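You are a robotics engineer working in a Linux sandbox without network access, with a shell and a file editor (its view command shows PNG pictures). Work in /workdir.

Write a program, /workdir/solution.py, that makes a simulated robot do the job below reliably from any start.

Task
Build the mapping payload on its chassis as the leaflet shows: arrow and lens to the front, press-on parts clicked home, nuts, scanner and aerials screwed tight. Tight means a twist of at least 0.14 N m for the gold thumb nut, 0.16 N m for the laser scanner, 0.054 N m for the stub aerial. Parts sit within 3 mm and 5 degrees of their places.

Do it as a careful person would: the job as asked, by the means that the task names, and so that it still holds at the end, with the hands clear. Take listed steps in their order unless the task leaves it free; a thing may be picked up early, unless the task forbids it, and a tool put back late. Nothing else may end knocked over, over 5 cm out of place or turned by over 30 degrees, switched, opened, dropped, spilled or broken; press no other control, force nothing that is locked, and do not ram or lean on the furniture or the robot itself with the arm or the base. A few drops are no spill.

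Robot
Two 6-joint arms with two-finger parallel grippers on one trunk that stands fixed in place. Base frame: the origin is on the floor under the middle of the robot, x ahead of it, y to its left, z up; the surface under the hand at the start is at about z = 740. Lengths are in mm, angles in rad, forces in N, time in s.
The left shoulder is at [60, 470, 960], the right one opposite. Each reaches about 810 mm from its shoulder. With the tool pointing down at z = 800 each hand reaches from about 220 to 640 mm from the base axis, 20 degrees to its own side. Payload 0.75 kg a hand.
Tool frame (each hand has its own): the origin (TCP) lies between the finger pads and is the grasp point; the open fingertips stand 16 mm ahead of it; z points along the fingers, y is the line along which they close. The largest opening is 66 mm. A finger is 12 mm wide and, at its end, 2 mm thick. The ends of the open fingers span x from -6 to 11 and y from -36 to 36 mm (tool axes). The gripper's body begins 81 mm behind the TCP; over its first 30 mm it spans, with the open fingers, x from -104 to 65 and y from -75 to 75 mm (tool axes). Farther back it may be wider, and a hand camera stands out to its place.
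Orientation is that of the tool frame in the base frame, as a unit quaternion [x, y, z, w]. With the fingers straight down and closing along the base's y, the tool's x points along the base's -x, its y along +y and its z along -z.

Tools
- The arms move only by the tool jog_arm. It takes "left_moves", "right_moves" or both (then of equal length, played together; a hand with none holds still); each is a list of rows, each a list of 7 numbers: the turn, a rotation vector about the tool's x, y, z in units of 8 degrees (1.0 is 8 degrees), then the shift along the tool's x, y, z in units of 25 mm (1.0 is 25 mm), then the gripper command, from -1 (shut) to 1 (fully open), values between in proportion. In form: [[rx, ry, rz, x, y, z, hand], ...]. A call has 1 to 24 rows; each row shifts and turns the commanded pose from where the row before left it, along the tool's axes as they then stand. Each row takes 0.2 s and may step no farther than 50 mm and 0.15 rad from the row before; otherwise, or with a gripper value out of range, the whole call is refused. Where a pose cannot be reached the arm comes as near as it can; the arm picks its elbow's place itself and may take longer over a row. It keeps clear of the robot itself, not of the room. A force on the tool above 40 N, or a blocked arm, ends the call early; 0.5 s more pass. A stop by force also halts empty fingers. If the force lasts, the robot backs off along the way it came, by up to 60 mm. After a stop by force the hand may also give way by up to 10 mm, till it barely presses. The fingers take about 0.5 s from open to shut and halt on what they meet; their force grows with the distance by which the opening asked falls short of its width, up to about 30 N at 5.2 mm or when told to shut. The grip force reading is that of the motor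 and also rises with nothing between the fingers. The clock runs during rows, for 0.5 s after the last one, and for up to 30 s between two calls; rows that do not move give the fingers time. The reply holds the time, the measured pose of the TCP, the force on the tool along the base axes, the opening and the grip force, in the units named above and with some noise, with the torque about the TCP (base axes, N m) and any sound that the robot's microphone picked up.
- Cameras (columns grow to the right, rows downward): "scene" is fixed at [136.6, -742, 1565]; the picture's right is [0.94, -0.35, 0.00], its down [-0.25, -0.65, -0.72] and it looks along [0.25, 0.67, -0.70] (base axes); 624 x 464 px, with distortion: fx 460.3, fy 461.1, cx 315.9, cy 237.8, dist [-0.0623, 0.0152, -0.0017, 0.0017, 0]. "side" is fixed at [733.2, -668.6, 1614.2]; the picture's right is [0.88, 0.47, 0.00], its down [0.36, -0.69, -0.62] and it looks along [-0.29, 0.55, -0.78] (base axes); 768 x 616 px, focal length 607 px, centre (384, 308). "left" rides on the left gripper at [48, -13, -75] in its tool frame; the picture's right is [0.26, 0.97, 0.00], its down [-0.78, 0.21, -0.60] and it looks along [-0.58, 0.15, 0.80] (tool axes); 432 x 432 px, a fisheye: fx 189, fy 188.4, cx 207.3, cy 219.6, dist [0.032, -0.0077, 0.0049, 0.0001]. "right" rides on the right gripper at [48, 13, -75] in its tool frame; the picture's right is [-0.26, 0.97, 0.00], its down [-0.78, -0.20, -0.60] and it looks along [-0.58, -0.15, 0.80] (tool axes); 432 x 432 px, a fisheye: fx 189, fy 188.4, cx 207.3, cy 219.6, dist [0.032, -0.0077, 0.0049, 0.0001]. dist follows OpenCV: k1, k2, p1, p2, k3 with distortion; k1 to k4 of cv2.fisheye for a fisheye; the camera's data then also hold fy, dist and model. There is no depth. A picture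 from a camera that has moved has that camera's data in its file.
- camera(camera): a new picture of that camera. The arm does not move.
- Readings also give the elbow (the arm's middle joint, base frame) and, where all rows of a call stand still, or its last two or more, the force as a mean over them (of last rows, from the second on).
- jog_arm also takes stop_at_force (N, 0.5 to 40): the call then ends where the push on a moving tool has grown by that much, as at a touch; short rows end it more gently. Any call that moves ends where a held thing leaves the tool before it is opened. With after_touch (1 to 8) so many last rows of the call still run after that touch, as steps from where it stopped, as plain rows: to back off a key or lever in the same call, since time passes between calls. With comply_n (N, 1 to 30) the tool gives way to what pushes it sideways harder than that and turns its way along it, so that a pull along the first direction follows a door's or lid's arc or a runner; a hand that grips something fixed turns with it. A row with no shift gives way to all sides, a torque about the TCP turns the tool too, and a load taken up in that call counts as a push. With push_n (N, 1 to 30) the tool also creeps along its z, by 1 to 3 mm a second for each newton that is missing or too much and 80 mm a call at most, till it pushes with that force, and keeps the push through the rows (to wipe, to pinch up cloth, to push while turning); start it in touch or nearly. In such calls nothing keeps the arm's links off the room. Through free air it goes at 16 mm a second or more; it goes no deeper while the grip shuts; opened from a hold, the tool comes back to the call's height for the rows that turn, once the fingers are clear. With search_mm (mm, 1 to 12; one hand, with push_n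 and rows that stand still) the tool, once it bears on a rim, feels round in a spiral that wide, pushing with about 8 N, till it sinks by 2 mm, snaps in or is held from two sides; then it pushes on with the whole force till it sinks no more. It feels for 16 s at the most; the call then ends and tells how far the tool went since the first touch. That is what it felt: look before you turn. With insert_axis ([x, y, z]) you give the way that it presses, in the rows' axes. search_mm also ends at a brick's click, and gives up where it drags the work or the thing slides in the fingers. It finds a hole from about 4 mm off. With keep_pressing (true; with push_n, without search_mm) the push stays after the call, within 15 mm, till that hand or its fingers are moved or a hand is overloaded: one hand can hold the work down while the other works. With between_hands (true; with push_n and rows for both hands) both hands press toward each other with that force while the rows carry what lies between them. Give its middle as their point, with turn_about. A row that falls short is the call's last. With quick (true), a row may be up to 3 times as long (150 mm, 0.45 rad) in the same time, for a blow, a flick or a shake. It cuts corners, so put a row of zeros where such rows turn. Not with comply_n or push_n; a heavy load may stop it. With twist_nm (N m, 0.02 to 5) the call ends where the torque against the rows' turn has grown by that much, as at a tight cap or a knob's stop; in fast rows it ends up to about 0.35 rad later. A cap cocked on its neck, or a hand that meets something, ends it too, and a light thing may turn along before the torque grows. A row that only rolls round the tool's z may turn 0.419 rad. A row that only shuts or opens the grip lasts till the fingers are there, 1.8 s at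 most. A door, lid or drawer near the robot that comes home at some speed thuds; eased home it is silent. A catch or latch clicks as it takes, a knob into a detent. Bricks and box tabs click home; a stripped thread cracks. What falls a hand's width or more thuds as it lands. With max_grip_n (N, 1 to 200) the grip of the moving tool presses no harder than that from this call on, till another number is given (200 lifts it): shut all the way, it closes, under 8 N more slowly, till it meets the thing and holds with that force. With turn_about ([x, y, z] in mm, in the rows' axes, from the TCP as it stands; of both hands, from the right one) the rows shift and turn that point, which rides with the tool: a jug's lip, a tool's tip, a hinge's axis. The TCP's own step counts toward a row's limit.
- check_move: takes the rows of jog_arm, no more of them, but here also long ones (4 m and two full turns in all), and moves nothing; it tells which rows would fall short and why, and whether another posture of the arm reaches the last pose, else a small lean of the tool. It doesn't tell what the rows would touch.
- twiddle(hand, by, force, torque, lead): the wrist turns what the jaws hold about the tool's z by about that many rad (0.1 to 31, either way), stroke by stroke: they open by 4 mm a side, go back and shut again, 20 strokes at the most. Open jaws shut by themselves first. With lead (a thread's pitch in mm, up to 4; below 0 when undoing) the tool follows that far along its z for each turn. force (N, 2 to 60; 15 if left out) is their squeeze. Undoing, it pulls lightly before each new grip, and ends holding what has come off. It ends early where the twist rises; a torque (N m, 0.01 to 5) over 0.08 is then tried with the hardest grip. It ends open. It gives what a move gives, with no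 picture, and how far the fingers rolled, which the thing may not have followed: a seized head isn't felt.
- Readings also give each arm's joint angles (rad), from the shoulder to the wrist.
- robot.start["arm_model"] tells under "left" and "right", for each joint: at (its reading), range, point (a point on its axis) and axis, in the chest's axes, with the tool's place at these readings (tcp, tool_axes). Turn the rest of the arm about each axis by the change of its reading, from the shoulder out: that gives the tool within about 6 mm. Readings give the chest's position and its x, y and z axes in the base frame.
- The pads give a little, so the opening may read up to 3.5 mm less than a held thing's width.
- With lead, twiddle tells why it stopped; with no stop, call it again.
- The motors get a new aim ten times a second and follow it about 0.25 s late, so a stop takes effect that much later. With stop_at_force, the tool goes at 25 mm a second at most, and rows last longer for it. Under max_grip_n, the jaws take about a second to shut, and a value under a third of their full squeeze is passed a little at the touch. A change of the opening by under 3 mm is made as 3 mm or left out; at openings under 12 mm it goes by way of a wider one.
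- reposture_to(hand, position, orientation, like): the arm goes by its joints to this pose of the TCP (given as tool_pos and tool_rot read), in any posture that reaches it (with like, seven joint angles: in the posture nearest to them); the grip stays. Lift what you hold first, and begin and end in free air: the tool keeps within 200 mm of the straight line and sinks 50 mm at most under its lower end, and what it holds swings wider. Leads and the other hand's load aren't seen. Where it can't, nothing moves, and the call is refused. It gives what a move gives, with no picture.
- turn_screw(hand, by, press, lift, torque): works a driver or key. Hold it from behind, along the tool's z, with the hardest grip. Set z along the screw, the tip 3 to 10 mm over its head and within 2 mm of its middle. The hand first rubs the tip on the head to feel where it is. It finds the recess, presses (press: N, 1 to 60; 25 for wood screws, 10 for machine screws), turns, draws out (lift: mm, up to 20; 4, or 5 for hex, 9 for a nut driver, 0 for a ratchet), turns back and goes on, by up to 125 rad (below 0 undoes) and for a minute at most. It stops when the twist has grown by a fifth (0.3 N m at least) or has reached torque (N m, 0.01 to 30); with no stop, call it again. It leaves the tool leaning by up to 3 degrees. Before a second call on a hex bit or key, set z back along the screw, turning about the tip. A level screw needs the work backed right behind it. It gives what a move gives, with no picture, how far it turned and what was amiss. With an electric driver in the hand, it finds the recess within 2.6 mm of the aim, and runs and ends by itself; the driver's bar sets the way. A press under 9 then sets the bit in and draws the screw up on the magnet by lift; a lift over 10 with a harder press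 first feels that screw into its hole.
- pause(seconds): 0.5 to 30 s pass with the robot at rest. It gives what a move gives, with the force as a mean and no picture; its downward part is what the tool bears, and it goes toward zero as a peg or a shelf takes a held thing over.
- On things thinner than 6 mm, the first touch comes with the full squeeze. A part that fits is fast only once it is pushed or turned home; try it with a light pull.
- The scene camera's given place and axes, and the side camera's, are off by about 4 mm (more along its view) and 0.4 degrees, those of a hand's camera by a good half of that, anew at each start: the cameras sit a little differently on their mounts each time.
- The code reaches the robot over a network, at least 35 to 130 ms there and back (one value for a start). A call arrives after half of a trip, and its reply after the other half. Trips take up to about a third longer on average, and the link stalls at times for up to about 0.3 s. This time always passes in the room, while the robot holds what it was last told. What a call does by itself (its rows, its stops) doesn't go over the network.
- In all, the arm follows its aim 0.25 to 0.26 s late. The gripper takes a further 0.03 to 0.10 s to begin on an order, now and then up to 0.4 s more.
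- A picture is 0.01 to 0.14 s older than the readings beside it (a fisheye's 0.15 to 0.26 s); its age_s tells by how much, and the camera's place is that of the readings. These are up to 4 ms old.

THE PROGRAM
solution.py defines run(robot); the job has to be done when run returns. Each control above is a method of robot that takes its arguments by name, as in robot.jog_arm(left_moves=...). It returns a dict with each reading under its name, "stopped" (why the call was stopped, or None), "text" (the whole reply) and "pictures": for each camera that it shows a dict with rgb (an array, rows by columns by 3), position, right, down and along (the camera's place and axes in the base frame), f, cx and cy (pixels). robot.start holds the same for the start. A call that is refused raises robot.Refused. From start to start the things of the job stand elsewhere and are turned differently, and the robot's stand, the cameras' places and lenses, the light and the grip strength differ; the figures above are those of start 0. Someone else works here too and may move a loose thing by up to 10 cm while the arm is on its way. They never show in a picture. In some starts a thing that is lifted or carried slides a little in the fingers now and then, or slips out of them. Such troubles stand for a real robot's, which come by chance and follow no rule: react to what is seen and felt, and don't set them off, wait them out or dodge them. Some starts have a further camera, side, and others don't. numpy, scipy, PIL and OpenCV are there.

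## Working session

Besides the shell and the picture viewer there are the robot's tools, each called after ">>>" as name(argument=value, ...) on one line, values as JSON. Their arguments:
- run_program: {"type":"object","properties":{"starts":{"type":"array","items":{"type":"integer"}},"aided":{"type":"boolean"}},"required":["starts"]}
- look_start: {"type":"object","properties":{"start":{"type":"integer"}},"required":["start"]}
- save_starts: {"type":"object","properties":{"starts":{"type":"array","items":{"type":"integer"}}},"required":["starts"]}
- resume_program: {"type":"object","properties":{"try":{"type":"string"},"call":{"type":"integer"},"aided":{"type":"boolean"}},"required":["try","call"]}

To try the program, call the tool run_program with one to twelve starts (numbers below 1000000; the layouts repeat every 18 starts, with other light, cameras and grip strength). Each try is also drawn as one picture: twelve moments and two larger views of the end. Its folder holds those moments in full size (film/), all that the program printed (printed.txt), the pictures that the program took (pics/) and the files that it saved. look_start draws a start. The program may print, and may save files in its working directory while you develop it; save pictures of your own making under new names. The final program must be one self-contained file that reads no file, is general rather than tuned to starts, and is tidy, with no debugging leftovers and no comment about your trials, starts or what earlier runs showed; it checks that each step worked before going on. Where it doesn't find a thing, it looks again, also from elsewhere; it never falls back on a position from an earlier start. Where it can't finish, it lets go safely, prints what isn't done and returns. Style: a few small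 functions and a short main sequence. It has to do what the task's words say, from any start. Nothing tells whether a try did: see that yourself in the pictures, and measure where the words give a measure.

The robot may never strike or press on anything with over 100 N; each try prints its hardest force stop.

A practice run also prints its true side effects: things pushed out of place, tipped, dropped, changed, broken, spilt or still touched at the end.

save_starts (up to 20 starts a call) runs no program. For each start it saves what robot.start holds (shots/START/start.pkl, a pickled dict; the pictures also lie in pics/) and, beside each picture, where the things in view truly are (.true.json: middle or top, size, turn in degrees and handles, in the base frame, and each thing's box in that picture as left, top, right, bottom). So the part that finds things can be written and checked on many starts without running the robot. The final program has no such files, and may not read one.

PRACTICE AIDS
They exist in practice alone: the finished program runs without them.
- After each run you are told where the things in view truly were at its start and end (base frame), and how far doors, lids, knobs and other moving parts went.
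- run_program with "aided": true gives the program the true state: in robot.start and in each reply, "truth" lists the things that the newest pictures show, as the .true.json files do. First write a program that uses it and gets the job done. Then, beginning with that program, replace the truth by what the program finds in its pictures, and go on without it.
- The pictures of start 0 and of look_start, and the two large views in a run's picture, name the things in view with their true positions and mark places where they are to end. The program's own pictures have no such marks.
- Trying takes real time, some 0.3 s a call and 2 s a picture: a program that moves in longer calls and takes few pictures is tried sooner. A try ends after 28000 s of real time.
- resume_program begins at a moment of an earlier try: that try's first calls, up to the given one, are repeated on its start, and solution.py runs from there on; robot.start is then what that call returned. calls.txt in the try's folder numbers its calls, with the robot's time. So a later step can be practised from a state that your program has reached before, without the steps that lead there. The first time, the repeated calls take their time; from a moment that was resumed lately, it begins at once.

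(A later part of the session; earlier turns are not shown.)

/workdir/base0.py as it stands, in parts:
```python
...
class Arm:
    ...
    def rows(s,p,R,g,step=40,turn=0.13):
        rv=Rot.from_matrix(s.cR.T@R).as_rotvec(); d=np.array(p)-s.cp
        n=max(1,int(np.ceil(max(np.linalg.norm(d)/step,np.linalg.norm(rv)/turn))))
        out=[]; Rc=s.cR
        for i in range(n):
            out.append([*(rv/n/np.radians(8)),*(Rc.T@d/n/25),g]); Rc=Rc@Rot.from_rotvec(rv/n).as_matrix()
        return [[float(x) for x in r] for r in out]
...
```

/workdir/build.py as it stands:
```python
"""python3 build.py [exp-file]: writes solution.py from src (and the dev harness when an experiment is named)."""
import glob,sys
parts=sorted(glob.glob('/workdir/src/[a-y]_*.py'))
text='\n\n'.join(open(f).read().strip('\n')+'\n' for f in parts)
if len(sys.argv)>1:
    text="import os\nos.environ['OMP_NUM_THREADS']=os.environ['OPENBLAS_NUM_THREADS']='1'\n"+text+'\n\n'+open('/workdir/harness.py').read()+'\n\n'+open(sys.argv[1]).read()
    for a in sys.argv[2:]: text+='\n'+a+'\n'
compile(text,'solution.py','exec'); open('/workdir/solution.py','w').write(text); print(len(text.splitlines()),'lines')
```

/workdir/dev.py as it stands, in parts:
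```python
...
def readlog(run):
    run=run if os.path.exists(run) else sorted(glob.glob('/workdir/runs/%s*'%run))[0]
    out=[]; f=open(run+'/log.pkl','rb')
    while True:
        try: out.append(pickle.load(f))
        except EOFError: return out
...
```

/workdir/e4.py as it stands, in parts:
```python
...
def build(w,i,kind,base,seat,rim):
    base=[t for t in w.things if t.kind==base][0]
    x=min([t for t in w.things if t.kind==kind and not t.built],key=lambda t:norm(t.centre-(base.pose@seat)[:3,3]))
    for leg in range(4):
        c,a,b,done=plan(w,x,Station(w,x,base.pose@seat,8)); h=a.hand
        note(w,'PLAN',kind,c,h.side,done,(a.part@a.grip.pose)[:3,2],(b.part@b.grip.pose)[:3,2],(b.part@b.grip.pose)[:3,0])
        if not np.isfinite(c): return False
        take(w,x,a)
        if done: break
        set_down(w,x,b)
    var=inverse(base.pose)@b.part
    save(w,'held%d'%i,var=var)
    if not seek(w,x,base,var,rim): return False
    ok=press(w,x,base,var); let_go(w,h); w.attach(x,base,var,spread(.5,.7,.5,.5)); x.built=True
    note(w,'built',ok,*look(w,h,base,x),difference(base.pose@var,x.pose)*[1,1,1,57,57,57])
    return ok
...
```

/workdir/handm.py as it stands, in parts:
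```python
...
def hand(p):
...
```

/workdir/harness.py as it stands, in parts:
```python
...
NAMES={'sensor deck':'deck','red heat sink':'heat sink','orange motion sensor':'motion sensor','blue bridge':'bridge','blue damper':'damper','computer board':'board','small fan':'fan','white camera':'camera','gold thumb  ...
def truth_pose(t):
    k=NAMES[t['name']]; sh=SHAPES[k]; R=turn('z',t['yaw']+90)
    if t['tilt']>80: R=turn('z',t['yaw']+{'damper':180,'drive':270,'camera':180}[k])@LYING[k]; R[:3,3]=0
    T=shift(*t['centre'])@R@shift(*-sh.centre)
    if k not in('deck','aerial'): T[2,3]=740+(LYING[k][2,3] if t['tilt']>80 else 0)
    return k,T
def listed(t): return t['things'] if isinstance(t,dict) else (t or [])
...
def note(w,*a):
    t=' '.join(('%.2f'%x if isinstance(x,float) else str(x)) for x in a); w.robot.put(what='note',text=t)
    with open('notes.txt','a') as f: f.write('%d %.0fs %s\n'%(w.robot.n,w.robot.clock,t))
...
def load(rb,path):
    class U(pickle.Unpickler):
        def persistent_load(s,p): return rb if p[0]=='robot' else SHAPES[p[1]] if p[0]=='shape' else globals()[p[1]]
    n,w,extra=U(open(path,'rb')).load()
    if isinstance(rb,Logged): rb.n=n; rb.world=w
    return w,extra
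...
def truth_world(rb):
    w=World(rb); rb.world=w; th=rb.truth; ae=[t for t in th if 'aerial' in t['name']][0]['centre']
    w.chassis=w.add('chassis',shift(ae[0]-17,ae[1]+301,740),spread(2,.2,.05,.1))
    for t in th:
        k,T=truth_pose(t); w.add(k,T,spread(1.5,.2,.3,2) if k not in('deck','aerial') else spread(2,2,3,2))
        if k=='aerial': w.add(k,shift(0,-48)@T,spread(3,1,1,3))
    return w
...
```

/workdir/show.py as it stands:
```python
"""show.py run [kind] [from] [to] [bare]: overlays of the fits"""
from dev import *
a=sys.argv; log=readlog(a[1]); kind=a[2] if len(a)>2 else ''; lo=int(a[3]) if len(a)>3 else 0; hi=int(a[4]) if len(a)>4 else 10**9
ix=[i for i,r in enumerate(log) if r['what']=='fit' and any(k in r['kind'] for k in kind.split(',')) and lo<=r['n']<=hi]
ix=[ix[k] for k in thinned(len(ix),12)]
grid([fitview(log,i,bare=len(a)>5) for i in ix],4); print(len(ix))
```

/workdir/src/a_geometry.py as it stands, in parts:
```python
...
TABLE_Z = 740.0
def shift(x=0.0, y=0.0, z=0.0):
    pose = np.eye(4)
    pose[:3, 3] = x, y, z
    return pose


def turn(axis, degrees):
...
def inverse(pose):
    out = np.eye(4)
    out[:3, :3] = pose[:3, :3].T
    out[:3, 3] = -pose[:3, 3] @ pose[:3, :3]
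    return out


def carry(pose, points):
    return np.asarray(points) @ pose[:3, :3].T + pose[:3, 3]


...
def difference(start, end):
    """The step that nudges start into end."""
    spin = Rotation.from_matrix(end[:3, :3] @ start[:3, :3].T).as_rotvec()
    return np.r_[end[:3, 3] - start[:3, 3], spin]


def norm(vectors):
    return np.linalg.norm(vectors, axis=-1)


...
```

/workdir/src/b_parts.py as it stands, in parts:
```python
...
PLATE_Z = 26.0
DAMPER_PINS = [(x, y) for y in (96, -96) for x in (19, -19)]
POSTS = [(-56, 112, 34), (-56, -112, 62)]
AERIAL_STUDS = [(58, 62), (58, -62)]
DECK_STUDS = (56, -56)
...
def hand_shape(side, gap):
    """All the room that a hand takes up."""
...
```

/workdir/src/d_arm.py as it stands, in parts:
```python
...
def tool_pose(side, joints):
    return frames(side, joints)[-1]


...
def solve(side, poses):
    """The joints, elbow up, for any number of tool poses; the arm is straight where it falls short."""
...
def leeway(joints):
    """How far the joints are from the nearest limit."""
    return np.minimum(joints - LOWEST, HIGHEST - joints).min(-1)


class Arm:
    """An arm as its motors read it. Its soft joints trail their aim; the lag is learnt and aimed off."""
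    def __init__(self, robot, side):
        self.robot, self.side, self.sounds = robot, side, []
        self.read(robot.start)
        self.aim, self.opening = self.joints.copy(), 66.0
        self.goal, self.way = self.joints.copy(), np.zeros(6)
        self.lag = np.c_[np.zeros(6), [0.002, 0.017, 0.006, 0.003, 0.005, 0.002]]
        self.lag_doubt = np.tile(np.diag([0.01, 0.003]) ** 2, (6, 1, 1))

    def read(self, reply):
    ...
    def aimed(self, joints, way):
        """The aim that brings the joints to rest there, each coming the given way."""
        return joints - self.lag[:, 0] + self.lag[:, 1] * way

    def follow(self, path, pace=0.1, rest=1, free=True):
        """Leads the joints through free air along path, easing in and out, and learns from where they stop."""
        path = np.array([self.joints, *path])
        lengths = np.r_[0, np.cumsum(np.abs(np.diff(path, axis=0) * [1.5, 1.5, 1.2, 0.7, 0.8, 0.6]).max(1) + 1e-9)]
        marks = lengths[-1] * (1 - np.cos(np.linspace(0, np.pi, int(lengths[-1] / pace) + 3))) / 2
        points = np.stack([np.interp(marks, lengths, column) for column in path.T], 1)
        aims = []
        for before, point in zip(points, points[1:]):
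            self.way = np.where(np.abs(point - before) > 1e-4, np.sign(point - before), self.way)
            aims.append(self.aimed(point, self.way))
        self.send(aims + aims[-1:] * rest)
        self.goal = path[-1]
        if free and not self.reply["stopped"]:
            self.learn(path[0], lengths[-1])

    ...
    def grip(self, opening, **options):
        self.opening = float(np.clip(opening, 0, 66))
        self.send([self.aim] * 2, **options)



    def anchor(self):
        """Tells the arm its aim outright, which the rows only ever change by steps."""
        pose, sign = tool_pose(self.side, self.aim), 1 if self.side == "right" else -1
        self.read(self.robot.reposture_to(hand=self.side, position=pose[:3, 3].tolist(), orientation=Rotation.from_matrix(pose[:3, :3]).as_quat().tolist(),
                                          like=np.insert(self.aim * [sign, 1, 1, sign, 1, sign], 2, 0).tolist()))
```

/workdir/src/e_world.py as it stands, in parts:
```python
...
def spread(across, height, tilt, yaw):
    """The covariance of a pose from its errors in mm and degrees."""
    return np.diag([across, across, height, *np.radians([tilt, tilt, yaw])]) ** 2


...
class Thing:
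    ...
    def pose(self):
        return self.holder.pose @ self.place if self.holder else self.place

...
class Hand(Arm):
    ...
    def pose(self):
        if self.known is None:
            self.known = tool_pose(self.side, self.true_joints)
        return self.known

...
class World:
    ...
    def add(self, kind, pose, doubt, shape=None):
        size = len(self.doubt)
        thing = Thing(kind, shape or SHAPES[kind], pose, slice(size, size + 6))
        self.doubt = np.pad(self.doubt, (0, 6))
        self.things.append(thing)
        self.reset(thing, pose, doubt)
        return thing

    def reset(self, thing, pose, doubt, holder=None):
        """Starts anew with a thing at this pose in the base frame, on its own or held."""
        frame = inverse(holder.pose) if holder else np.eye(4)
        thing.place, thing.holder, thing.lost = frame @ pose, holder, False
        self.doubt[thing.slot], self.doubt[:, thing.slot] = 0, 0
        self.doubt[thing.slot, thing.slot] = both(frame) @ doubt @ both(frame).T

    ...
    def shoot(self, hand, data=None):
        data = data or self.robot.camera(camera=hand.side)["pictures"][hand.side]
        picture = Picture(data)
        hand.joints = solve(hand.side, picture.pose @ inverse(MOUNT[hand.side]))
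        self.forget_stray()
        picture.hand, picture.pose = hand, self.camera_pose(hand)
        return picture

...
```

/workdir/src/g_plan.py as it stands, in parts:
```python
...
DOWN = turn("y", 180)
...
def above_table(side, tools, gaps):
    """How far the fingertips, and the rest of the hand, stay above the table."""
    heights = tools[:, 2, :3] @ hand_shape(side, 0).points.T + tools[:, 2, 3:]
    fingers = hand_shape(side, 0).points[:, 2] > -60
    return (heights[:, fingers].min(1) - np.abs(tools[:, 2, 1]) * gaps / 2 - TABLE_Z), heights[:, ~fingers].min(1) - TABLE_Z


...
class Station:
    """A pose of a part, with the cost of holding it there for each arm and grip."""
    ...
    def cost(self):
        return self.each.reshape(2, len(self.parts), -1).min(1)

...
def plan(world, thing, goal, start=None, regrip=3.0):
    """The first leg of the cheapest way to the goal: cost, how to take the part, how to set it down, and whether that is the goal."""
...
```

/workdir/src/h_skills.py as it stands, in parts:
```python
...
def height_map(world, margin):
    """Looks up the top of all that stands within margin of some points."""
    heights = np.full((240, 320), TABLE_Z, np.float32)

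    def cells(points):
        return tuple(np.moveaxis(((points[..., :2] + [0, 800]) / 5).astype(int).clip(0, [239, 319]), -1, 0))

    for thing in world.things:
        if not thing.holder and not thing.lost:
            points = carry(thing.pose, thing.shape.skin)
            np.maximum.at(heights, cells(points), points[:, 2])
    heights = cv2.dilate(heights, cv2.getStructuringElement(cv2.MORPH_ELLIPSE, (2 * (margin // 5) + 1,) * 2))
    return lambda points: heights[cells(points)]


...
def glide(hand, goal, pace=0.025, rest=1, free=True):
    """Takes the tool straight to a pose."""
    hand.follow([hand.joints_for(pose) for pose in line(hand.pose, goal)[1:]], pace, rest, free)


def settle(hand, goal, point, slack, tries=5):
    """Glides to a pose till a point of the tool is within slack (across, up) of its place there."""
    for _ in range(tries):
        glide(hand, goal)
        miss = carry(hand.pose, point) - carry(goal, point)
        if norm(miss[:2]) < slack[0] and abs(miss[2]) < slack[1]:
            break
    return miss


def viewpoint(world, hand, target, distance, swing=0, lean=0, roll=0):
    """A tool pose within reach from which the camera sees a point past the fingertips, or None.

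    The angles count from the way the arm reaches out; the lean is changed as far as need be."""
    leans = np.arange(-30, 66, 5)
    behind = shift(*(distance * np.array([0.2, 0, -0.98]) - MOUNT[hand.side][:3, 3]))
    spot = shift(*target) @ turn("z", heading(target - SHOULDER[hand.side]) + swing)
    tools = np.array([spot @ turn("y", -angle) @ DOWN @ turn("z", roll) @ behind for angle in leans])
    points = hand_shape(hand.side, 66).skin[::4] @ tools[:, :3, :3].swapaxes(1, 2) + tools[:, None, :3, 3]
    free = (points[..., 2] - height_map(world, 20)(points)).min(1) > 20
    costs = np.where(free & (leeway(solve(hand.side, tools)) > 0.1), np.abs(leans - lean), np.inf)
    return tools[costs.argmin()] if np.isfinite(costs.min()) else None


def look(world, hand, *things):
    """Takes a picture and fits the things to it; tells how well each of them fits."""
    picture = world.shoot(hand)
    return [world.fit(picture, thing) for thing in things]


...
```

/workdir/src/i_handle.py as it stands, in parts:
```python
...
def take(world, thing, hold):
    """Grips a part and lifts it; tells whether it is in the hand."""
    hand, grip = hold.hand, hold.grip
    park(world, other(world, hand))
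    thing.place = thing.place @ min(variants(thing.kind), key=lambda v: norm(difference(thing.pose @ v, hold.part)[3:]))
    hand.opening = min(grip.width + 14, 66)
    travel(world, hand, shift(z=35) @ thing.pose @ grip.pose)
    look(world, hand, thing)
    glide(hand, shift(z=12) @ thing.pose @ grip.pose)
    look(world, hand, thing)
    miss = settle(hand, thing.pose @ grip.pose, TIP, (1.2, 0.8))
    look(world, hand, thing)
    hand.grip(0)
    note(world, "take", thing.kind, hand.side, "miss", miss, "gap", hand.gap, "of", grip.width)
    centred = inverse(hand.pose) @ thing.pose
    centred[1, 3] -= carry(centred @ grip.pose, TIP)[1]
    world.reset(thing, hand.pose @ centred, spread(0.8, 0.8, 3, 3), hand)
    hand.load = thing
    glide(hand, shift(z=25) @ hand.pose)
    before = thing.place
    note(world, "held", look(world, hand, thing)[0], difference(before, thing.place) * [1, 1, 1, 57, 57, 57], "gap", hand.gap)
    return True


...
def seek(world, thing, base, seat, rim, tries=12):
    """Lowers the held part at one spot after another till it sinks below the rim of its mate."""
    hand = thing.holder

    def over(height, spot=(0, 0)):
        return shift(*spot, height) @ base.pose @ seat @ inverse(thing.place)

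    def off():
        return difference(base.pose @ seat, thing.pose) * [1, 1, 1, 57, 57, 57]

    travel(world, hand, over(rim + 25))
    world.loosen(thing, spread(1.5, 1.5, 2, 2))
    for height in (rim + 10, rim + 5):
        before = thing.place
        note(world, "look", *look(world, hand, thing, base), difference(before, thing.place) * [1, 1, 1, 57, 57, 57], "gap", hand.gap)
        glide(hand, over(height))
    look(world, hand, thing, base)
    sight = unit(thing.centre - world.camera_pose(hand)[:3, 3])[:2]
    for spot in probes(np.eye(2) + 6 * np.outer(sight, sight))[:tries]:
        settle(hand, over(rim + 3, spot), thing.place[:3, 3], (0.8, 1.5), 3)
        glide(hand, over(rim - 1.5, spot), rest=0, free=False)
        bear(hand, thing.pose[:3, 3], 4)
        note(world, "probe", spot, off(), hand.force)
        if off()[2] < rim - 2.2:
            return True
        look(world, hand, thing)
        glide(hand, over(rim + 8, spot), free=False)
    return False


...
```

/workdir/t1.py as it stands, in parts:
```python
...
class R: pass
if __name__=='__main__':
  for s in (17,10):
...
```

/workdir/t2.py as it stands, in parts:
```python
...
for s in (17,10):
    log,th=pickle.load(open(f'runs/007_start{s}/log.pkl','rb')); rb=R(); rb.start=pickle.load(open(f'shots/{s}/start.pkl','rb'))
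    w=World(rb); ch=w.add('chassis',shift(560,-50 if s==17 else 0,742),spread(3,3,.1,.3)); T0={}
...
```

>>> run_program(starts=[6,7], aided=true)

```text
start 6: the program ran to its end; ended at 183 s after 99 calls; force stops 0; side effects: none; picture: runs/018_start6/film.png
truly, at the start (base frame, mm): sensor deck middle [616.0, 322.0, 771.0], turned 89.0 degrees; red heat sink middle [341.0, 262.0, 749.0], turned 42.0 degrees; orange motion sensor middle [434.0, 271.0, 750.0], turned 25.0 degrees; blue bridge middle [615.0, -339.0, 767.0], turned 81.0 degrees; blue damper middle [307.0, 114.0, 748.0], turned 92.0 degrees; blue damper middle [428.0, 405.0, 748.0], turned 98.0 degrees; blue damper middle [565.0, 84.0, 748.0], turned 10.0 degrees; blue damper middle [609.0, 41.0, 748.0], turned -172.0 degrees; computer board middle [308.0, -38.0, 748.0], turned 19.0 degrees; small fan middle [228.0, 120.0, 746.0], turned -96.0 degrees; white camera middle [513.0, -322.0, 751.0], turned -97.0 degrees; gold thumb nut middle [421.0, -224.0, 746.0], turned 168.0 degrees; gold thumb nut middle [324.0, -261.0, 746.0], turned -121.0 degrees; laser scanner middle [317.0, -329.0, 766.0], turned -58.0 degrees; red data drive middle [238.0, -430.0, 746.0], turned -52.0 degrees; stub aerial middle [472.0, -301.0, 787.0], turned -90.0 degrees
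truly, at the end (base frame, mm): sensor deck middle [616.0, 322.0, 771.0], turned 89.0 degrees; red heat sink middle [341.0, 262.0, 749.0], turned 42.0 degrees; orange motion sensor middle [434.0, 271.0, 750.0], turned 25.0 degrees; blue bridge middle [615.0, -339.0, 767.0], turned 81.0 degrees; blue damper middle [307.0, 114.0, 748.0], turned 92.0 degrees; blue damper middle [428.0, 405.0, 748.0], turned 98.0 degrees; blue damper middle [474.0, 96.0, 777.0], turned 110.0 degrees; blue damper middle [609.0, 41.0, 748.0], turned -172.0 degrees; computer board middle [308.0, -38.0, 748.0], turned 19.0 degrees; small fan middle [228.0, 120.0, 746.0], turned -96.0 degrees; white camera middle [513.0, -322.0, 751.0], turned -97.0 degrees; gold thumb nut middle [421.0, -224.0, 746.0], turned 168.0 degrees; gold thumb nut middle [324.0, -261.0, 746.0], turned -121.0 degrees; laser scanner middle [317.0, -329.0, 766.0], turned -58.0 degrees; red data drive middle [238.0, -430.0, 746.0], turned -52.0 degrees; stub aerial middle [472.0, -301.0, 787.0], turned -90.0 degrees

start 7: the program ran to its end; ended at 456 s after 172 calls; force stops 0; side effects: none; picture: runs/018_start7/film.png
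truly, at the start (base frame, mm): sensor deck middle [599.0, 397.0, 779.0], turned 92.0 degrees; red heat sink middle [595.0, 152.0, 749.0], turned 77.0 degrees; orange motion sensor middle [415.0, 222.0, 750.0], turned -8.0 degrees; blue bridge middle [583.0, -105.0, 767.0], turned -150.0 degrees; blue damper middle [305.0, 509.0, 748.0], turned -104.0 degrees; blue damper middle [397.0, 507.0, 748.0], turned -32.0 degrees; blue damper middle [511.0, 536.0, 748.0], turned -68.0 degrees; blue damper middle [574.0, 222.0, 748.0], turned -179.0 degrees; computer board middle [334.0, 294.0, 748.0], turned -140.0 degrees; small fan middle [472.0, 262.0, 746.0], turned -124.0 degrees; white camera middle [685.0, -231.0, 751.0], turned -100.0 degrees; gold thumb nut middle [443.0, -147.0, 746.0], turned -96.0 degrees; gold thumb nut middle [353.0, -289.0, 746.0], turned -122.0 degrees; laser scanner middle [445.0, -405.0, 766.0], turned -61.0 degrees; red data drive middle [315.0, -18.0, 746.0], turned 169.0 degrees; stub aerial middle [472.0, -251.0, 787.0], turned -90.0 degrees
truly, at the end (base frame, mm): sensor deck middle [599.0, 397.0, 779.0], turned 92.0 degrees; red heat sink middle [595.0, 152.0, 749.0], turned 77.0 degrees; orange motion sensor middle [415.0, 222.0, 750.0], turned -8.0 degrees; blue bridge middle [583.0, -105.0, 767.0], turned -150.0 degrees; blue damper middle [305.0, 509.0, 748.0], turned -104.0 degrees; blue damper middle [397.0, 507.0, 748.0], turned -32.0 degrees; blue damper middle [511.0, 536.0, 748.0], turned -68.0 degrees; blue damper middle [664.0, 209.0, 748.0], turned -99.0 degrees; computer board middle [334.0, 294.0, 748.0], turned -140.0 degrees; small fan middle [472.0, 262.0, 746.0], turned -124.0 degrees; white camera middle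 [685.0, -231.0, 751.0], turned -100.0 degrees; gold thumb nut middle [443.0, -147.0, 746.0], turned -96.0 degrees; gold thumb nut middle [353.0, -289.0, 746.0], turned -122.0 degrees; laser scanner middle [445.0, -405.0, 766.0], turned -61.0 degrees; red data drive middle [315.0, -18.0, 746.0], turned 169.0 degrees; stub aerial middle [472.0, -251.0, 787.0], turned -90.0 degrees
follow([hand.joints_for(pose) for pose in line(hand.pose, goal)[1:]], pace, rest, free)
    ~~~~~~~~~~~^^^^^^^^^^^^^^^^^^^^^^^^^^^^^^^^^^^^^^^^^^^^^^^^^^^^^^^^^^^^^^^^^^^^^^^^^^^^^^^^^
  File "solution.py", line 632, in follow
    self.send(aims + aims[-1:] * rest)
    ~~~~~~~~~^^^^^^^^^^^^^^^^^^^^^^^^^
  File "solution.py", line 613, in send
    self.read(self.robot.jog_arm(**{f"{self.side}_moves": rows[first:first + 24]}, **options))
              ~~~~~~~~~~~~~~~~~~^^^^^^^^^^^^^^^^^^^^^^^^^^^^^^^^^^^^^^^^^^^^^^^^^^^^^^^^^^^^^
  File "solution.py", line 1342, in call
    r=getattr(s.robot,name)(**k); s.n+=1; s.clock=r.get('clock',s.clock)
           ~~~~~~~~~~~~^^
Refused: row 9 steps farther than a row can; nothing moved
```

```bash
cd /workdir; sed -i 's/        self.sounds += .*/        self.sounds += [reply["heard"]] if reply.get("heard") else []/' src/d_arm.py; cat runs/018_start6/notes.txt | cut -d' ' -f1,3- | tr -s ' '; head -30 runs/018_start7/notes.txt | cut -d' ' -f1,3- | tr -s ' '; python3 show.py 018_start7 damper 40 80
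```

```text
22 left [ 44.58 -1.83 -4.13 -123.3 37.62 -7.28] [-0.87 -0.76 -2.81]
41 right [ 16.7 1.43 2.88 -55.78 10.82 -31.92] [ 1.53 -0.33 -1.04]
41 CHECKPOINT step0 call 41
41 PLAN damper 2.11 left True [ 0.49 0.09 -0.87] [ 0. -0.87 -0.5 ] [-0. 0.5 -0.87]
53 take damper left miss [-0.45 -2.25 1.13] gap 11.60 of 16
55 held 0.47 [ 0.19 -0.28 0.04 1.6 -0.53 -1.66] gap 11.20
55 CHECKPOINT held0 call 55
58 look 0.47 0.54 [ 0.02 -0.39 0.01 -0.41 0.24 0.83] gap 11.20
60 look 0.45 0.55 [ 0.09 -0.06 -0.1 0.1 0.64 0.03] gap 11.20
65 probe [0. 0.] [-0.51 -0.71 4.51 -0.24 -0.27 -0.1 ] [ 1.74 -2.42 7.55]
71 probe [-1.1 1.9] [ 0.08 1.68 5.71 -0.13 -0.23 -0.23] [-7.69 5.31 11.72]
78 probe [ 1.1 -1.9] [ 1.7 -2.13 5.5 0.12 -0.12 -0.24] [-8.82 5.93 13.04]
83 probe [-1.1 -1.9] [-0.68 -1.18 3.14 -0.23 0.1 0.43] [ 3.22 -2.2 6.59]
85 sink [-0.27 -1.29 1.26 -0.1 0.48 0.08] [-5.24 2.06 7.06]
86 press 6 [ 0.08 -1.59 1.13 -0.2 0.72 0.17] [-7.63 3.68 13.34] [] 
87 press 9 [-0.08 -1.5 0.23 -0.15 0.89 0.08] [-5.16 2.39 15.62] [] 
88 press 12 [-0.04 -1.59 0.16 -0.19 0.95 0.16] [-2.8 1.68 18.98] [] 
89 press 15 [ 0.15 -1.74 0.08 -0.25 0.99 0.22] [-1.4 0.78 21.86] [] 
90 press 18 [ 0.16 -1.75 -0.18 -0.26 1.01 0.22] [-3.99 1.89 26.1 ] [] 
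91 press 21 [ 0.19 -1.72 -0.62 -0.17 0.9 0.2 ] [-2.53 1.67 29.39] [] 
92 press 24 [ 0.17 -1.68 -0.89 -0.15 1.26 0.42] [-3.9 2.55 33.51] [] 
97 built False 0.55 0.58 [ 0.45 0.05 0.16 -0.09 0.01 -0.01]
97 CHECKPOINT end call 97
21 left [ -1.44 2.99 -4.01 4.56 25.64 -48.68] [-1.54 0.55 3.13]
41 right [-18.39 -13.37 17.4 71.47 -25.11 80.44] [-0.79 -0.03 2.41]
41 CHECKPOINT step0 call 41
41 PLAN damper 4.28 left False [ 0.17 0. -0.98] [-0.17 0. -0.98] [-0.98 0. 0.17]
53 take damper left miss [-0.53 0.46 -1.68] gap 0.00 of 16
55 held 0.11 [0. 0. 0. 0. 0. 0.] gap 0.00
61 set down [ 1.65 0.05 -0.35 -0.02 -0.1 0.42]
65 lies 0.11
65 PLAN damper 0.96 left True [ 0.71 -0. -0.71] [ 0. -0.71 -0.71] [ 0. -0.71 0.71]
76 take damper left miss [-16.07 -39.6 42.91] gap 0.00 of 16
78 held 0.23 [0. 0. 0. 0. 0. 0.] gap 0.00
78 CHECKPOINT held0 call 78
82 look 0.11 None [0. 0. 0. 0. 0. 0.] gap 0.00
89 look 0.19 None [0. 0. 0. 0. 0. 0.] gap 0.00
170 probe [0. 0.] [-422.92 -260.26 314.27 -45.37 97.33 58.49] [ 2.72 3.95 -1.42]
10
```

View /workdir/v/m.png

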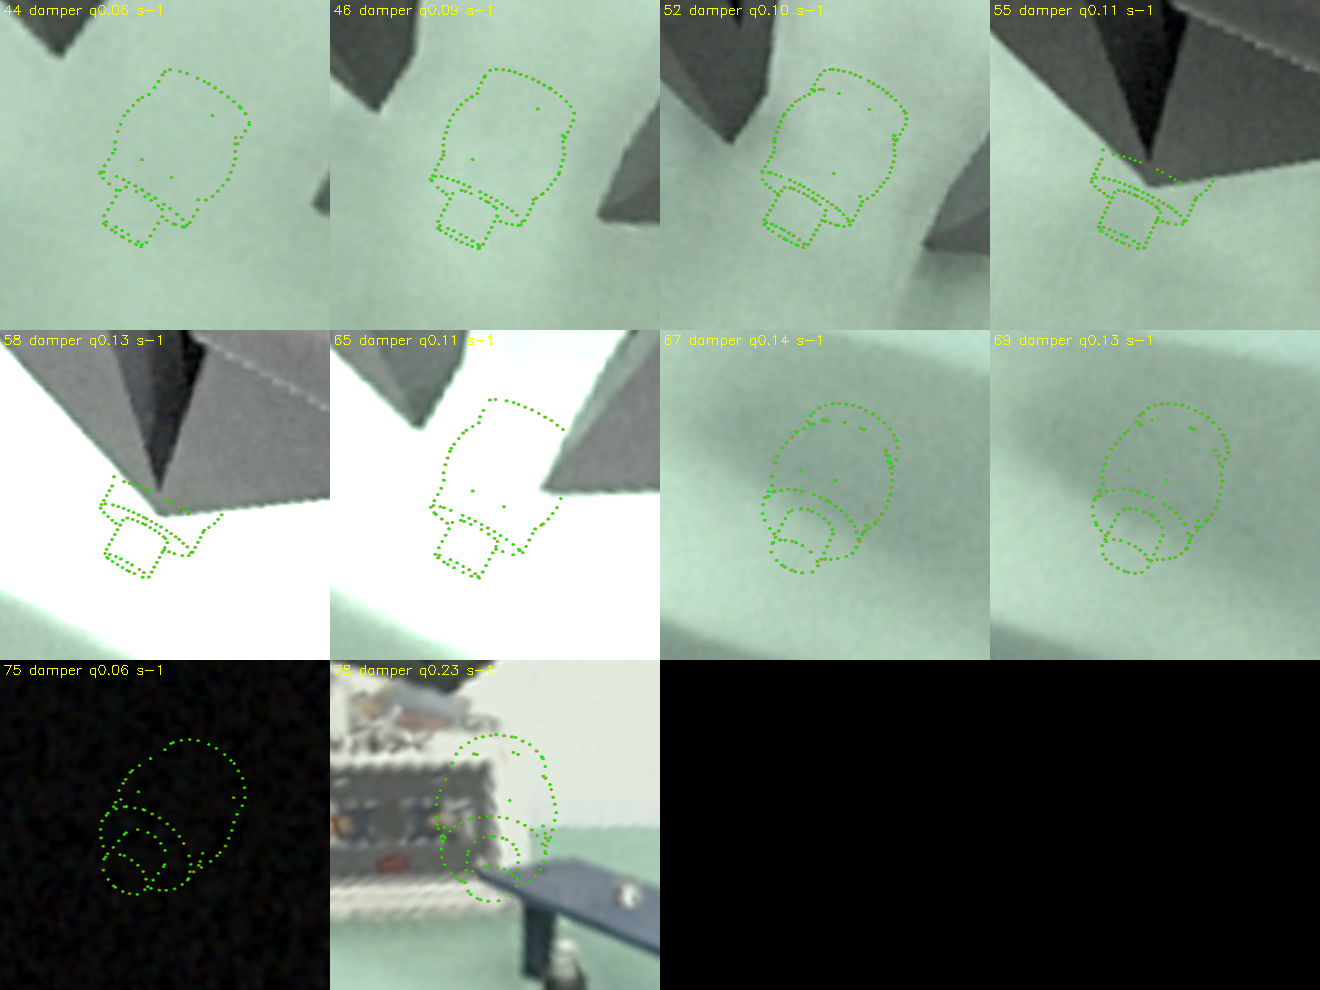

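```bash
cd /workdir; python3 - <<'EOF'
from dev import *
np.set_printoptions(precision=3)
for r in readlog('018_start7'):
    if r['what']=='jog_arm' and 62<r['n']<80:
        a=Arm.__new__(Arm); a.side='left'; a.sounds=[]; a.read(r['reply']); print(r['n'],len(r['args']['left_moves']),a.joints,(r['aims']['left']-a.joints),a.force,r['reply']['stopped'])
EOF
```

```text
63 2 [-1.033  0.622  1.75  -0.188  0.847 -0.862] [ 0.002 -0.011  0.002 -0.024  0.001  0.019] [-1.15  2.74 -0.11] None
64 7 [-1.034  0.557  1.749 -0.178  0.915 -0.887] [ 0.001 -0.03  -0.006 -0.015  0.009  0.013] [ 0.2 -0.7 -5.7] None
66 17 [-1.379  0.539  1.836  0.723  0.963 -1.878] [-0.101  0.007  0.187  0.385 -0.096 -0.426] [  6.  -11.3   4.8] None
68 15 [-1.38   0.538  1.838  0.716  0.963 -1.871] [-0.194  0.078  0.344  0.801 -0.208 -0.9  ] [ 5.7 -7.1  4.7] None
70 18 [-1.424  0.57   1.782  0.834  0.791 -2.063] [-0.231  0.081  0.392  1.07  -0.047 -1.158] [ 3.1 -9.8  0.2] None
71 13 [-1.436  0.542  1.837  0.864  0.784 -2.08 ] [-0.265  0.174  0.532  1.329  0.026 -1.429] [ 2.6 -9.7 -1. ] None
72 12 [-1.435  0.54   1.842  0.873  0.78  -2.082] [-0.3    0.257  0.658  1.576  0.075 -1.693] [  2.7 -10.3  -1.4] None
73 11 [-1.425  0.517  1.879  0.829  0.768 -2.063] [-0.31   0.36   0.743  1.862  0.128 -1.97 ] [ 1.6 -7.8 -4.4] None
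74 13 [-1.431  0.51   1.885  0.812  0.764 -2.042] [-0.351  0.464  0.831  2.155  0.182 -2.263] [  3.3 -10.5  -4.4] None
76 2 [-1.43   0.51   1.887  0.806  0.764 -2.039] [-0.352  0.464  0.83   2.161  0.182 -2.266] [ 3.32 -8.99 -4.94] None
77 9 [-1.394  0.7    1.457  1.319  1.027 -2.075] [-0.377  0.066  1.035  1.072 -0.05  -1.61 ] [-2.7 10.5  1.5] None
79 24 [-1.054  0.938  1.312  1.436  2.185 -2.258] [ 0.521 -0.22   1.384 -1.745 -1.294 -0.16 ] [ 2.4 -4.5 -1.7] None
```

```bash
cd /workdir; cat > e5.py <<'EOF'
def experiment(rb):
    w=World(rb); rb.world=w; h=w.hands[0]
    h.follow([solve('left',shift(350,250,900)@DOWN)]); h.anchor()
    def ok(T):
        A=tool_pose('left',h.aim); rows=[]; q=solve('left',T)
        for P in [tool_pose('left',j) for j in np.linspace(h.aim,solve('left',shift(z=120)@T),4)[1:]]+[T]:
            d=difference(np.eye(4),inverse(A)@P); rows.append([*(d[3:]/np.radians(8)).tolist(),*(d[:3]/25).tolist(),1.0]); A=P
        return rb.check_move(left_moves=rows)['text']
    shown=set()
    for y in (100,300,470):
      for z in (760,860):
        for ln,az,ro in ((0,0,0),(0,0,150),(25,0,0),(45,0,0),(45,0,150),(45,-60,0)):
            last=None
            for x in range(360,150,-15):
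                T=shift(x,y,z)@turn('z',az)@turn('y',-ln)@DOWN@turn('z',ro)
                if leeway(solve('left',T))<0: continue
                t=ok(T)
                if len(shown)<3 and t[:25] not in shown: shown.add(t[:25]); note(w,t[:400])
                if 'short' in t and 'no row' not in t.lower(): note(w,y,z,ln,az,ro,'fails at',x,'ok at',last,'hand min x',carry(T,hand_shape('left',66).points)[:,0].min(),t[:90]); break
                last=x
EOF
python3 build.py e5.py
```

```text
1408 lines
```

>>> run_program(starts=[7], aided=true)

```text
start 7: the program ran to its end; ended at 30 s after 281 calls; force stops 0; side effects: none; picture: runs/019_start7/film.png
truly, at the start (base frame, mm): sensor deck middle [599.0, 397.0, 779.0], turned 92.0 degrees; red heat sink middle [595.0, 152.0, 749.0], turned 77.0 degrees; orange motion sensor middle [415.0, 222.0, 750.0], turned -8.0 degrees; blue bridge middle [583.0, -105.0, 767.0], turned -150.0 degrees; blue damper middle [305.0, 509.0, 748.0], turned -104.0 degrees; blue damper middle [397.0, 507.0, 748.0], turned -32.0 degrees; blue damper middle [511.0, 536.0, 748.0], turned -68.0 degrees; blue damper middle [574.0, 222.0, 748.0], turned -179.0 degrees; computer board middle [334.0, 294.0, 748.0], turned -140.0 degrees; small fan middle [472.0, 262.0, 746.0], turned -124.0 degrees; white camera middle [685.0, -231.0, 751.0], turned -100.0 degrees; gold thumb nut middle [443.0, -147.0, 746.0], turned -96.0 degrees; gold thumb nut middle [353.0, -289.0, 746.0], turned -122.0 degrees; laser scanner middle [445.0, -405.0, 766.0], turned -61.0 degrees; red data drive middle [315.0, -18.0, 746.0], turned 169.0 degrees; stub aerial middle [472.0, -251.0, 787.0], turned -90.0 degrees
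truly, at the end (base frame, mm): sensor deck middle [599.0, 397.0, 779.0], turned 92.0 degrees; red heat sink middle [595.0, 152.0, 749.0], turned 77.0 degrees; orange motion sensor middle [415.0, 222.0, 750.0], turned -8.0 degrees; blue bridge middle [583.0, -105.0, 767.0], turned -150.0 degrees; blue damper middle [305.0, 509.0, 748.0], turned -104.0 degrees; blue damper middle [397.0, 507.0, 748.0], turned -32.0 degrees; blue damper middle [511.0, 536.0, 748.0], turned -68.0 degrees; blue damper middle [574.0, 222.0, 748.0], turned -179.0 degrees; computer board middle [334.0, 294.0, 748.0], turned -140.0 degrees; small fan middle [472.0, 262.0, 746.0], turned -124.0 degrees; white camera middle [685.0, -231.0, 751.0], turned -100.0 degrees; gold thumb nut middle [443.0, -147.0, 746.0], turned -96.0 degrees; gold thumb nut middle [353.0, -289.0, 746.0], turned -122.0 degrees; laser scanner middle [445.0, -405.0, 766.0], turned -61.0 degrees; red data drive middle [315.0, -18.0, 746.0], turned 169.0 degrees; stub aerial middle [472.0, -251.0, 787.0], turned -90.0 degrees
```

```bash
cd /workdir; cat runs/019_start7/notes.txt | cut -d' ' -f3- | cut -c1-400 | head -50
```

```text
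every row is in reach
left hand would fall short: row 4 (row 4: the arm would meet the robot's body; short by 8.0 mm and 0.0 rad; no clear posture reaches the last pose from here; it does with the tool turned by [-0.192, 0.192, 0.0] rad about the base axes)
100 760 0 0 0 fails at 225 ok at 240 hand min x 157.00 left hand would fall short: row 4 (row 4: the arm would meet the robot's body; short by 8.
100 760 0 0 150 fails at 225 ok at 240 hand min x 116.51 left hand would fall short: row 4 (row 4: the arm would meet the robot's body; short by 33
100 760 25 0 0 fails at 270 ok at 285 hand min x 138.66 left hand would fall short: row 4 (row 4: the arm would meet the robot's body; short by 29
100 760 45 0 0 fails at 300 ok at 315 hand min x 112.62 left hand would fall short: row 4 (row 4: the arm would meet the robot's body; short by 7.
100 760 45 0 150 fails at 330 ok at 345 hand min x 143.58 left hand would fall short: row 4 (row 4: the arm would meet the robot's body; short by 68
300 760 0 0 0 fails at 225 ok at 240 hand min x 157.00 left hand would fall short: row 4 (row 4: the arm would meet the robot's body; short by 9.
300 760 0 0 150 fails at 225 ok at 240 hand min x 116.51 left hand would fall short: row 4 (row 4: the arm would meet the robot's body; short by 33
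300 760 25 0 0 fails at 270 ok at 285 hand min x 138.66 left hand would fall short: row 4 (row 4: the arm would meet the robot's body; short by 30
300 760 45 0 150 fails at 330 ok at 345 hand min x 143.58 left hand would fall short: row 4 (row 4: the arm would meet the robot's body; short by 68
470 760 0 0 0 fails at 225 ok at 240 hand min x 157.00 left hand would fall short: row 4 (row 4: the arm would meet the robot's body; short by 46
470 760 0 0 150 fails at 255 ok at 270 hand min x 146.51 left hand would fall short: row 4 (row 4: the arm would meet the robot's body; short by 36
470 760 45 -60 0 fails at 195 ok at 345 hand min x 80.81 left hand would fall short: row 3, 4 (row 3: the arm would meet the robot's body; short by
470 860 0 0 0 fails at 180 ok at 195 hand min x 112.00 left hand would fall short: row 4 (row 4: the arm would meet the robot's body; short by 23
470 860 0 0 150 fails at 195 ok at 210 hand min x 86.51 left hand would fall short: row 4 (row 4: the arm would meet the robot's body; short by 20
470 860 45 -60 0 fails at 240 ok at 255 hand min x 125.81 left hand would fall short: row 4 (row 4: the arm would meet the robot's body; short by 16
```

```bash
cd /workdir; python3 - <<'EOF'
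s=open('src/d_arm.py').read()
s=s.replace('self.lag = np.c_[np.zeros(6), [0.002, 0.017, 0.006, 0.003, 0.005, 0.002]]','self.lag = np.c_[[0, 17, 5.3, 2, 1.5, 0], [2.5, 16.5, 6.2, 7, 4.5, 8]] / 1000')
s=s.replace('np.diag([0.01, 0.003])','np.diag([0.004, 0.002])')
s=s.replace('''        self.aim, self.opening = self.joints.copy(), 66.0
''','''        self.opening = 66.0
''').replace('''        self.lag_doubt = ''','''        self.aim = self.aimed(self.joints, self.way)
        self.anchor()
        self.lag_doubt = ''')
s=s.replace('''        if free and not self.reply["stopped"]:
''','''        if np.abs(self.aim - self.joints).max() > 0.08:
            self.aim = self.aimed(self.joints, 0)
            self.anchor()
        elif free and not self.reply["stopped"]:
''')
open('src/d_arm.py','w').write(s)
s=open('src/g_plan.py').read()
s=s.replace('''    heights = tools[:, 2, :3] @ hand_shape(side, 0).points.T + tools[:, 2, 3:]
    fingers = hand_shape(side, 0).points[:, 2] > -60
    return (heights[:, fingers].min(1) - np.abs(tools[:, 2, 1]) * gaps / 2 - TABLE_Z), heights[:, ~fingers].min(1) - TABLE_Z
''','''    points = hand_shape(side, 0).points
    x, z = (tools[:, k, :3] @ points.T + tools[:, k, 3:] for k in (0, 2))
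    fingers, off_body = points[:, 2] > -60, np.maximum(x - 200 + 0.4 * (z - 770), z - 860 - 300 * (np.abs(tools[:, 1, 3:]) > 300))
    return z[:, fingers].min(1) - np.abs(tools[:, 2, 1]) * gaps / 2 - TABLE_Z, np.minimum(z - TABLE_Z, off_body + 3)[:, ~fingers].min(1)
''').replace('"""How far the fingertips, and the rest of the hand, stay above the table."""','"""How far the fingertips stay above the table, and the rest of the hand off the table and the robot\'s body."""')
open('src/g_plan.py','w').write(s)
s=open('src/h_skills.py').read()
s=s.replace('''    heights = np.full((240, 320), TABLE_Z, np.float32)
''','''    heights = np.full((240, 320), TABLE_Z, np.float32)
    heights[:36] = 840
''')
a=s.index('def settle'); b=s.index('def viewpoint')
s=s[:a]+'''def settle(hand, goal, point, slack, tries=3):
    """Comes down on a pose, anew if a point of the tool misses its place by more than slack (across, up)."""
    for left in range(tries - 1, -1, -1):
        glide(hand, goal)
        miss = carry(hand.pose, point) - carry(goal, point)
        if not left or (norm(miss[:2]) < slack[0] and abs(miss[2]) < slack[1]):
            return miss
        glide(hand, shift(z=8) @ goal, rest=0)


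'''+s[b:]
open('src/h_skills.py','w').write(s)
s=open('src/i_handle.py').read()
s=s.replace('''    look(world, hand, thing)
    glide(hand, shift(z=12) @ thing.pose @ grip.pose)''','''    if (look(world, hand, thing)[0] or 0) < 0.3:
        return False
    glide(hand, shift(z=12) @ thing.pose @ grip.pose)''').replace('TIP, (1.2, 0.8))','TIP, (1.5, 1.0))').replace('(0.8, 1.5), 3)','(1.0, 2.0))')
open('src/i_handle.py','w').write(s)
s=open('e4.py').read()
s=s.replace('for leg in range(4):','for leg in range(6):').replace("        take(w,x,a)\n","""        if not take(w,x,a):
            refind(w,h,x); continue
""")
s='''def refind(w,h,x):
    glide(h,shift(z=80)@h.pose); w.shoot(h)
    c=[truth_pose(t)[1] for t in w.robot.truth if NAMES.get(t['name'])==x.kind]
    c=[T for T in c if all(norm(T[:3,3]-t.pose[:3,3])>15 for t in w.things if t is not x and t.kind==x.kind)]
    if c: w.reset(x,min(c,key=lambda T:norm(T[:3,3]-x.pose[:3,3])),spread(3,.2,.3,3))
    note(w,'REFIND',x.kind,len(c),x.pose[:3,3])
'''+s
open('e4.py','w').write(s)
EOF
cat > t3.py <<'EOF'
from dev import *
class R:
    def reposture_to(s,**k): return s.start
def truth_of(s):
    th={}
    for f in glob.glob(f'/workdir/shots/{s}/pics/*.true.json'):
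        for t in listed(json.load(open(f))): th[t['name'],tuple(t['centre'])]=t
    return [t for t in th.values() if t['name'] in NAMES]
ZD=PLATE_Z+16; ZT=ZD+3
SEATS=[('damper',shift(x,y,PLATE_Z)) for x,y in DAMPER_PINS]+[('deck',shift(z=ZD)),('board',shift(z=ZT)),('heat sink',shift(z=ZT+9.3)),('fan',shift(z=ZT+22.7)),('camera',shift(0,-78,ZT)),('motion sensor',shift(0,79,ZT)),
 ('bridge',shift(z=ZT))]+[('nut',shift(0,y,ZT+46)) for y in DECK_STUDS]+[('scanner',shift(z=ZT+46))]+[('marker',shift(x,y,PLATE_Z+h)) for x,y,h in POSTS]+[('drive',shift(-54,0,PLATE_Z))]+[('aerial',shift(x,y,PLATE_Z+3.7)) for x,y in AERIAL_STUDS]
def world_of(s):
    rb=R(); rb.start=pickle.load(open(f'shots/{s}/start.pkl','rb')); rb.truth=truth_of(s); w=truth_world(rb)
    for y in (-180,-230): w.add('marker',shift(260,y,740),spread(3,.3,.3,3))
    return w,w.chassis
def lean(T): return np.degrees(np.arccos(-T[2,2]))*np.sign(T[2,0])
if __name__=='__main__':
  for s in map(int,sys.argv[1:]):
    w,ch=world_of(s); t0=time.time(); out=[]
    for k,seat in SEATS:
        c=[t for t in w.things if t.kind==k and not t.built]
        if not c: continue
        x=min(c,key=lambda t:norm(t.centre-(ch.pose@seat)[:3,3])); g=Station(w,x,ch.pose@seat,8); txt=k[:6]+':'; st=Station(w,x,x.pose,14)
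        for _ in range(4):
            c,a,b,done=plan(w,x,g)
            txt+='%s%.0f>%.0f'%(a.hand.side[0],lean(a.part@a.grip.pose),lean(b.part@b.grip.pose))+('(%.1f)'%c if done else ',')
            x.place=b.part
            if done: break
        x.place=ch.pose@seat; x.built=True
        if c>3.5 or txt.count(',')>1: out.append(txt+('[take %.1f put %.1f]'%(st.cost.min(),g.cost.min())))
    print(s,ch.pose[:2,3],' '.join(out))
EOF
python3 build.py e4.py; python3 t3.py 0 1 2 3 4 5 6 7 8 9 10 11 12 13 14 15 16 17
```

```text
1436 lines
0 [505.   0.] 
1 [505. -50.] deck:l40>40(4.1)[take 1.4 put 0.3]
2 [455. -50.] damper:l-45>-135(inf)[take inf put 0.2]
3 [555.   0.] deck:l-55>-55(inf)[take inf put 1.0] motion:l-50>-50(3.8)[take 0.2 put 1.5] bridge:l-55>-55(inf)[take inf put 1.0]
4 [505.   0.] damper:l-45>-135(inf)[take inf put 0.3]
5 [455. -50.] camera:r25>-65(3.7)[take 0.3 put 0.2]
6 [455.   0.] damper:l-45>-135(inf)[take inf put 0.2]
7 [455.  50.] 
8 [455.  50.] camera:r25>-65(4.3)[take 1.0 put 0.4] bridge:l-55>-55(inf)[take inf put 0.3]
9 [505.  50.] damper:l-45>-135(inf)[take inf put 0.2]
10 [555.   0.] board:r40>40(3.7)[take 0.2 put 2.5] fan:l-55>-55(inf)[take inf put 1.9] bridge:l-55>-55(inf)[take inf put 1.0]
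11 [ 455. -150.] damper:l-45>-135(inf)[take inf put 0.2] deck:l45>45(3.9)[take 0.3 put 0.1] camera:r25>-65(3.5)[take 0.1 put 0.1]
12 [505.   0.] deck:l-55>-55(inf)[take inf put 0.4] camera:l-90>-55(inf)[take inf put 0.4]
13 [455. -50.] 
14 [505.   0.] 
15 [455. -50.] deck:l-55>-55(inf)[take inf put 0.1]
16 [555. -50.] damper:l-45>-135(inf)[take inf put 0.7] bridge:l-55>-55(inf)[take inf put 0.6] aerial:r5>5,l-55>-55(4.1)[take 0.1 put 3.4]
17 [555. -50.] deck:l-55>-55(inf)[take inf put 0.6] motion:l-35>-35(5.3)[take 0.4 put 1.9] drive:l-45>-135(inf)[take inf put 0.3] aerial:r5>5,l-55>-55(4.1)[take 0.1 put 3.4]
```

>>> run_program(starts=[6,15], aided=true)

```text
start 6: the program ran to its end; ended at 221 s after 125 calls; force stops 0; side effects: none; picture: runs/020_start6/film.png
truly, at the start (base frame, mm): sensor deck middle [616.0, 322.0, 771.0], turned 89.0 degrees; red heat sink middle [341.0, 262.0, 749.0], turned 42.0 degrees; orange motion sensor middle [434.0, 271.0, 750.0], turned 25.0 degrees; blue bridge middle [615.0, -339.0, 767.0], turned 81.0 degrees; blue damper middle [307.0, 114.0, 748.0], turned 92.0 degrees; blue damper middle [428.0, 405.0, 748.0], turned 98.0 degrees; blue damper middle [565.0, 84.0, 748.0], turned 10.0 degrees; blue damper middle [609.0, 41.0, 748.0], turned -172.0 degrees; computer board middle [308.0, -38.0, 748.0], turned 19.0 degrees; small fan middle [228.0, 120.0, 746.0], turned -96.0 degrees; white camera middle [513.0, -322.0, 751.0], turned -97.0 degrees; gold thumb nut middle [421.0, -224.0, 746.0], turned 168.0 degrees; gold thumb nut middle [324.0, -261.0, 746.0], turned -121.0 degrees; laser scanner middle [317.0, -329.0, 766.0], turned -58.0 degrees; red data drive middle [238.0, -430.0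, 746.0], turned -52.0 degrees; stub aerial middle [472.0, -301.0, 787.0], turned -90.0 degrees
truly, at the end (base frame, mm): sensor deck middle [616.0, 322.0, 771.0], turned 89.0 degrees; red heat sink middle [341.0, 262.0, 749.0], turned 42.0 degrees; orange motion sensor middle [434.0, 271.0, 750.0], turned 25.0 degrees; blue bridge middle [615.0, -339.0, 767.0], turned 81.0 degrees; blue damper middle [436.0, 96.0, 777.0], turned 71.0 degrees; blue damper middle [428.0, 405.0, 748.0], turned 98.0 degrees; blue damper middle [474.0, 96.0, 777.0], turned 89.0 degrees; blue damper middle [609.0, 41.0, 748.0], turned -172.0 degrees; computer board middle [308.0, -38.0, 748.0], turned 19.0 degrees; small fan middle [228.0, 120.0, 746.0], turned -96.0 degrees; white camera middle [513.0, -322.0, 751.0], turned -97.0 degrees; gold thumb nut middle [421.0, -224.0, 746.0], turned 168.0 degrees; gold thumb nut middle [324.0, -261.0, 746.0], turned -121.0 degrees; laser scanner middle [317.0, -329.0, 766.0], turned -58.0 degrees; red data drive middle [238.0, -430.0, 746.0], turned -52.0 degrees; stub aerial middle [472.0, -301.0, 787.0], turned -90.0 degrees

start 15: the program ran to its end; ended at 223 s after 130 calls; force stops 0; side effects: none; picture: runs/020_start15/film.png
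truly, at the start (base frame, mm): sensor deck middle [602.0, 95.0, 771.0], turned 80.0 degrees; red heat sink middle [570.0, 364.0, 749.0], turned -95.0 degrees; orange motion sensor middle [388.0, 282.0, 750.0], turned 8.0 degrees; blue bridge middle [457.0, -257.0, 767.0], turned -116.0 degrees; blue damper middle [397.0, 199.0, 748.0], turned 132.0 degrees; blue damper middle [327.0, 19.0, 748.0], turned 173.0 degrees; blue damper middle [608.0, 255.0, 748.0], turned 147.0 degrees; blue damper middle [471.0, 404.0, 748.0], turned 108.0 degrees; computer board middle [272.0, 420.0, 748.0], turned 168.0 degrees; small fan middle [216.0, 297.0, 746.0], turned -149.0 degrees; white camera middle [495.0, -467.0, 751.0], turned -89.0 degrees; gold thumb nut middle [273.0, -314.0, 746.0], turned -18.0 degrees; gold thumb nut middle [399.0, -364.0, 746.0], turned -92.0 degrees; laser scanner middle [298.0, -415.0, 766.0], turned -124.0 degrees; red data drive middle [355.0, -246.0, 746.0], turned 56.0 degrees; stub aerial middle [472.0, -351.0, 787.0], turned -90.0 degrees
truly, at the end (base frame, mm): sensor deck middle [602.0, 95.0, 771.0], turned 80.0 degrees; red heat sink middle [570.0, 364.0, 749.0], turned -95.0 degrees; orange motion sensor middle [388.0, 282.0, 750.0], turned 8.0 degrees; blue bridge middle [457.0, -257.0, 767.0], turned -116.0 degrees; blue damper middle [436.0, 46.0, 778.0], turned 108.0 degrees; blue damper middle [474.0, 46.0, 777.0], turned 90.0 degrees; blue damper middle [608.0, 255.0, 748.0], turned 147.0 degrees; blue damper middle [471.0, 404.0, 748.0], turned 108.0 degrees; computer board middle [272.0, 420.0, 748.0], turned 168.0 degrees; small fan middle [216.0, 297.0, 746.0], turned -149.0 degrees; white camera middle [495.0,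 -467.0, 751.0], turned -89.0 degrees; gold thumb nut middle [273.0, -314.0, 746.0], turned -18.0 degrees; gold thumb nut middle [399.0, -364.0, 746.0], turned -92.0 degrees; laser scanner middle [298.0, -415.0, 766.0], turned -124.0 degrees; red data drive middle [355.0, -246.0, 746.0], turned 56.0 degrees; stub aerial middle [472.0, -351.0, 787.0], turned -90.0 degrees
```

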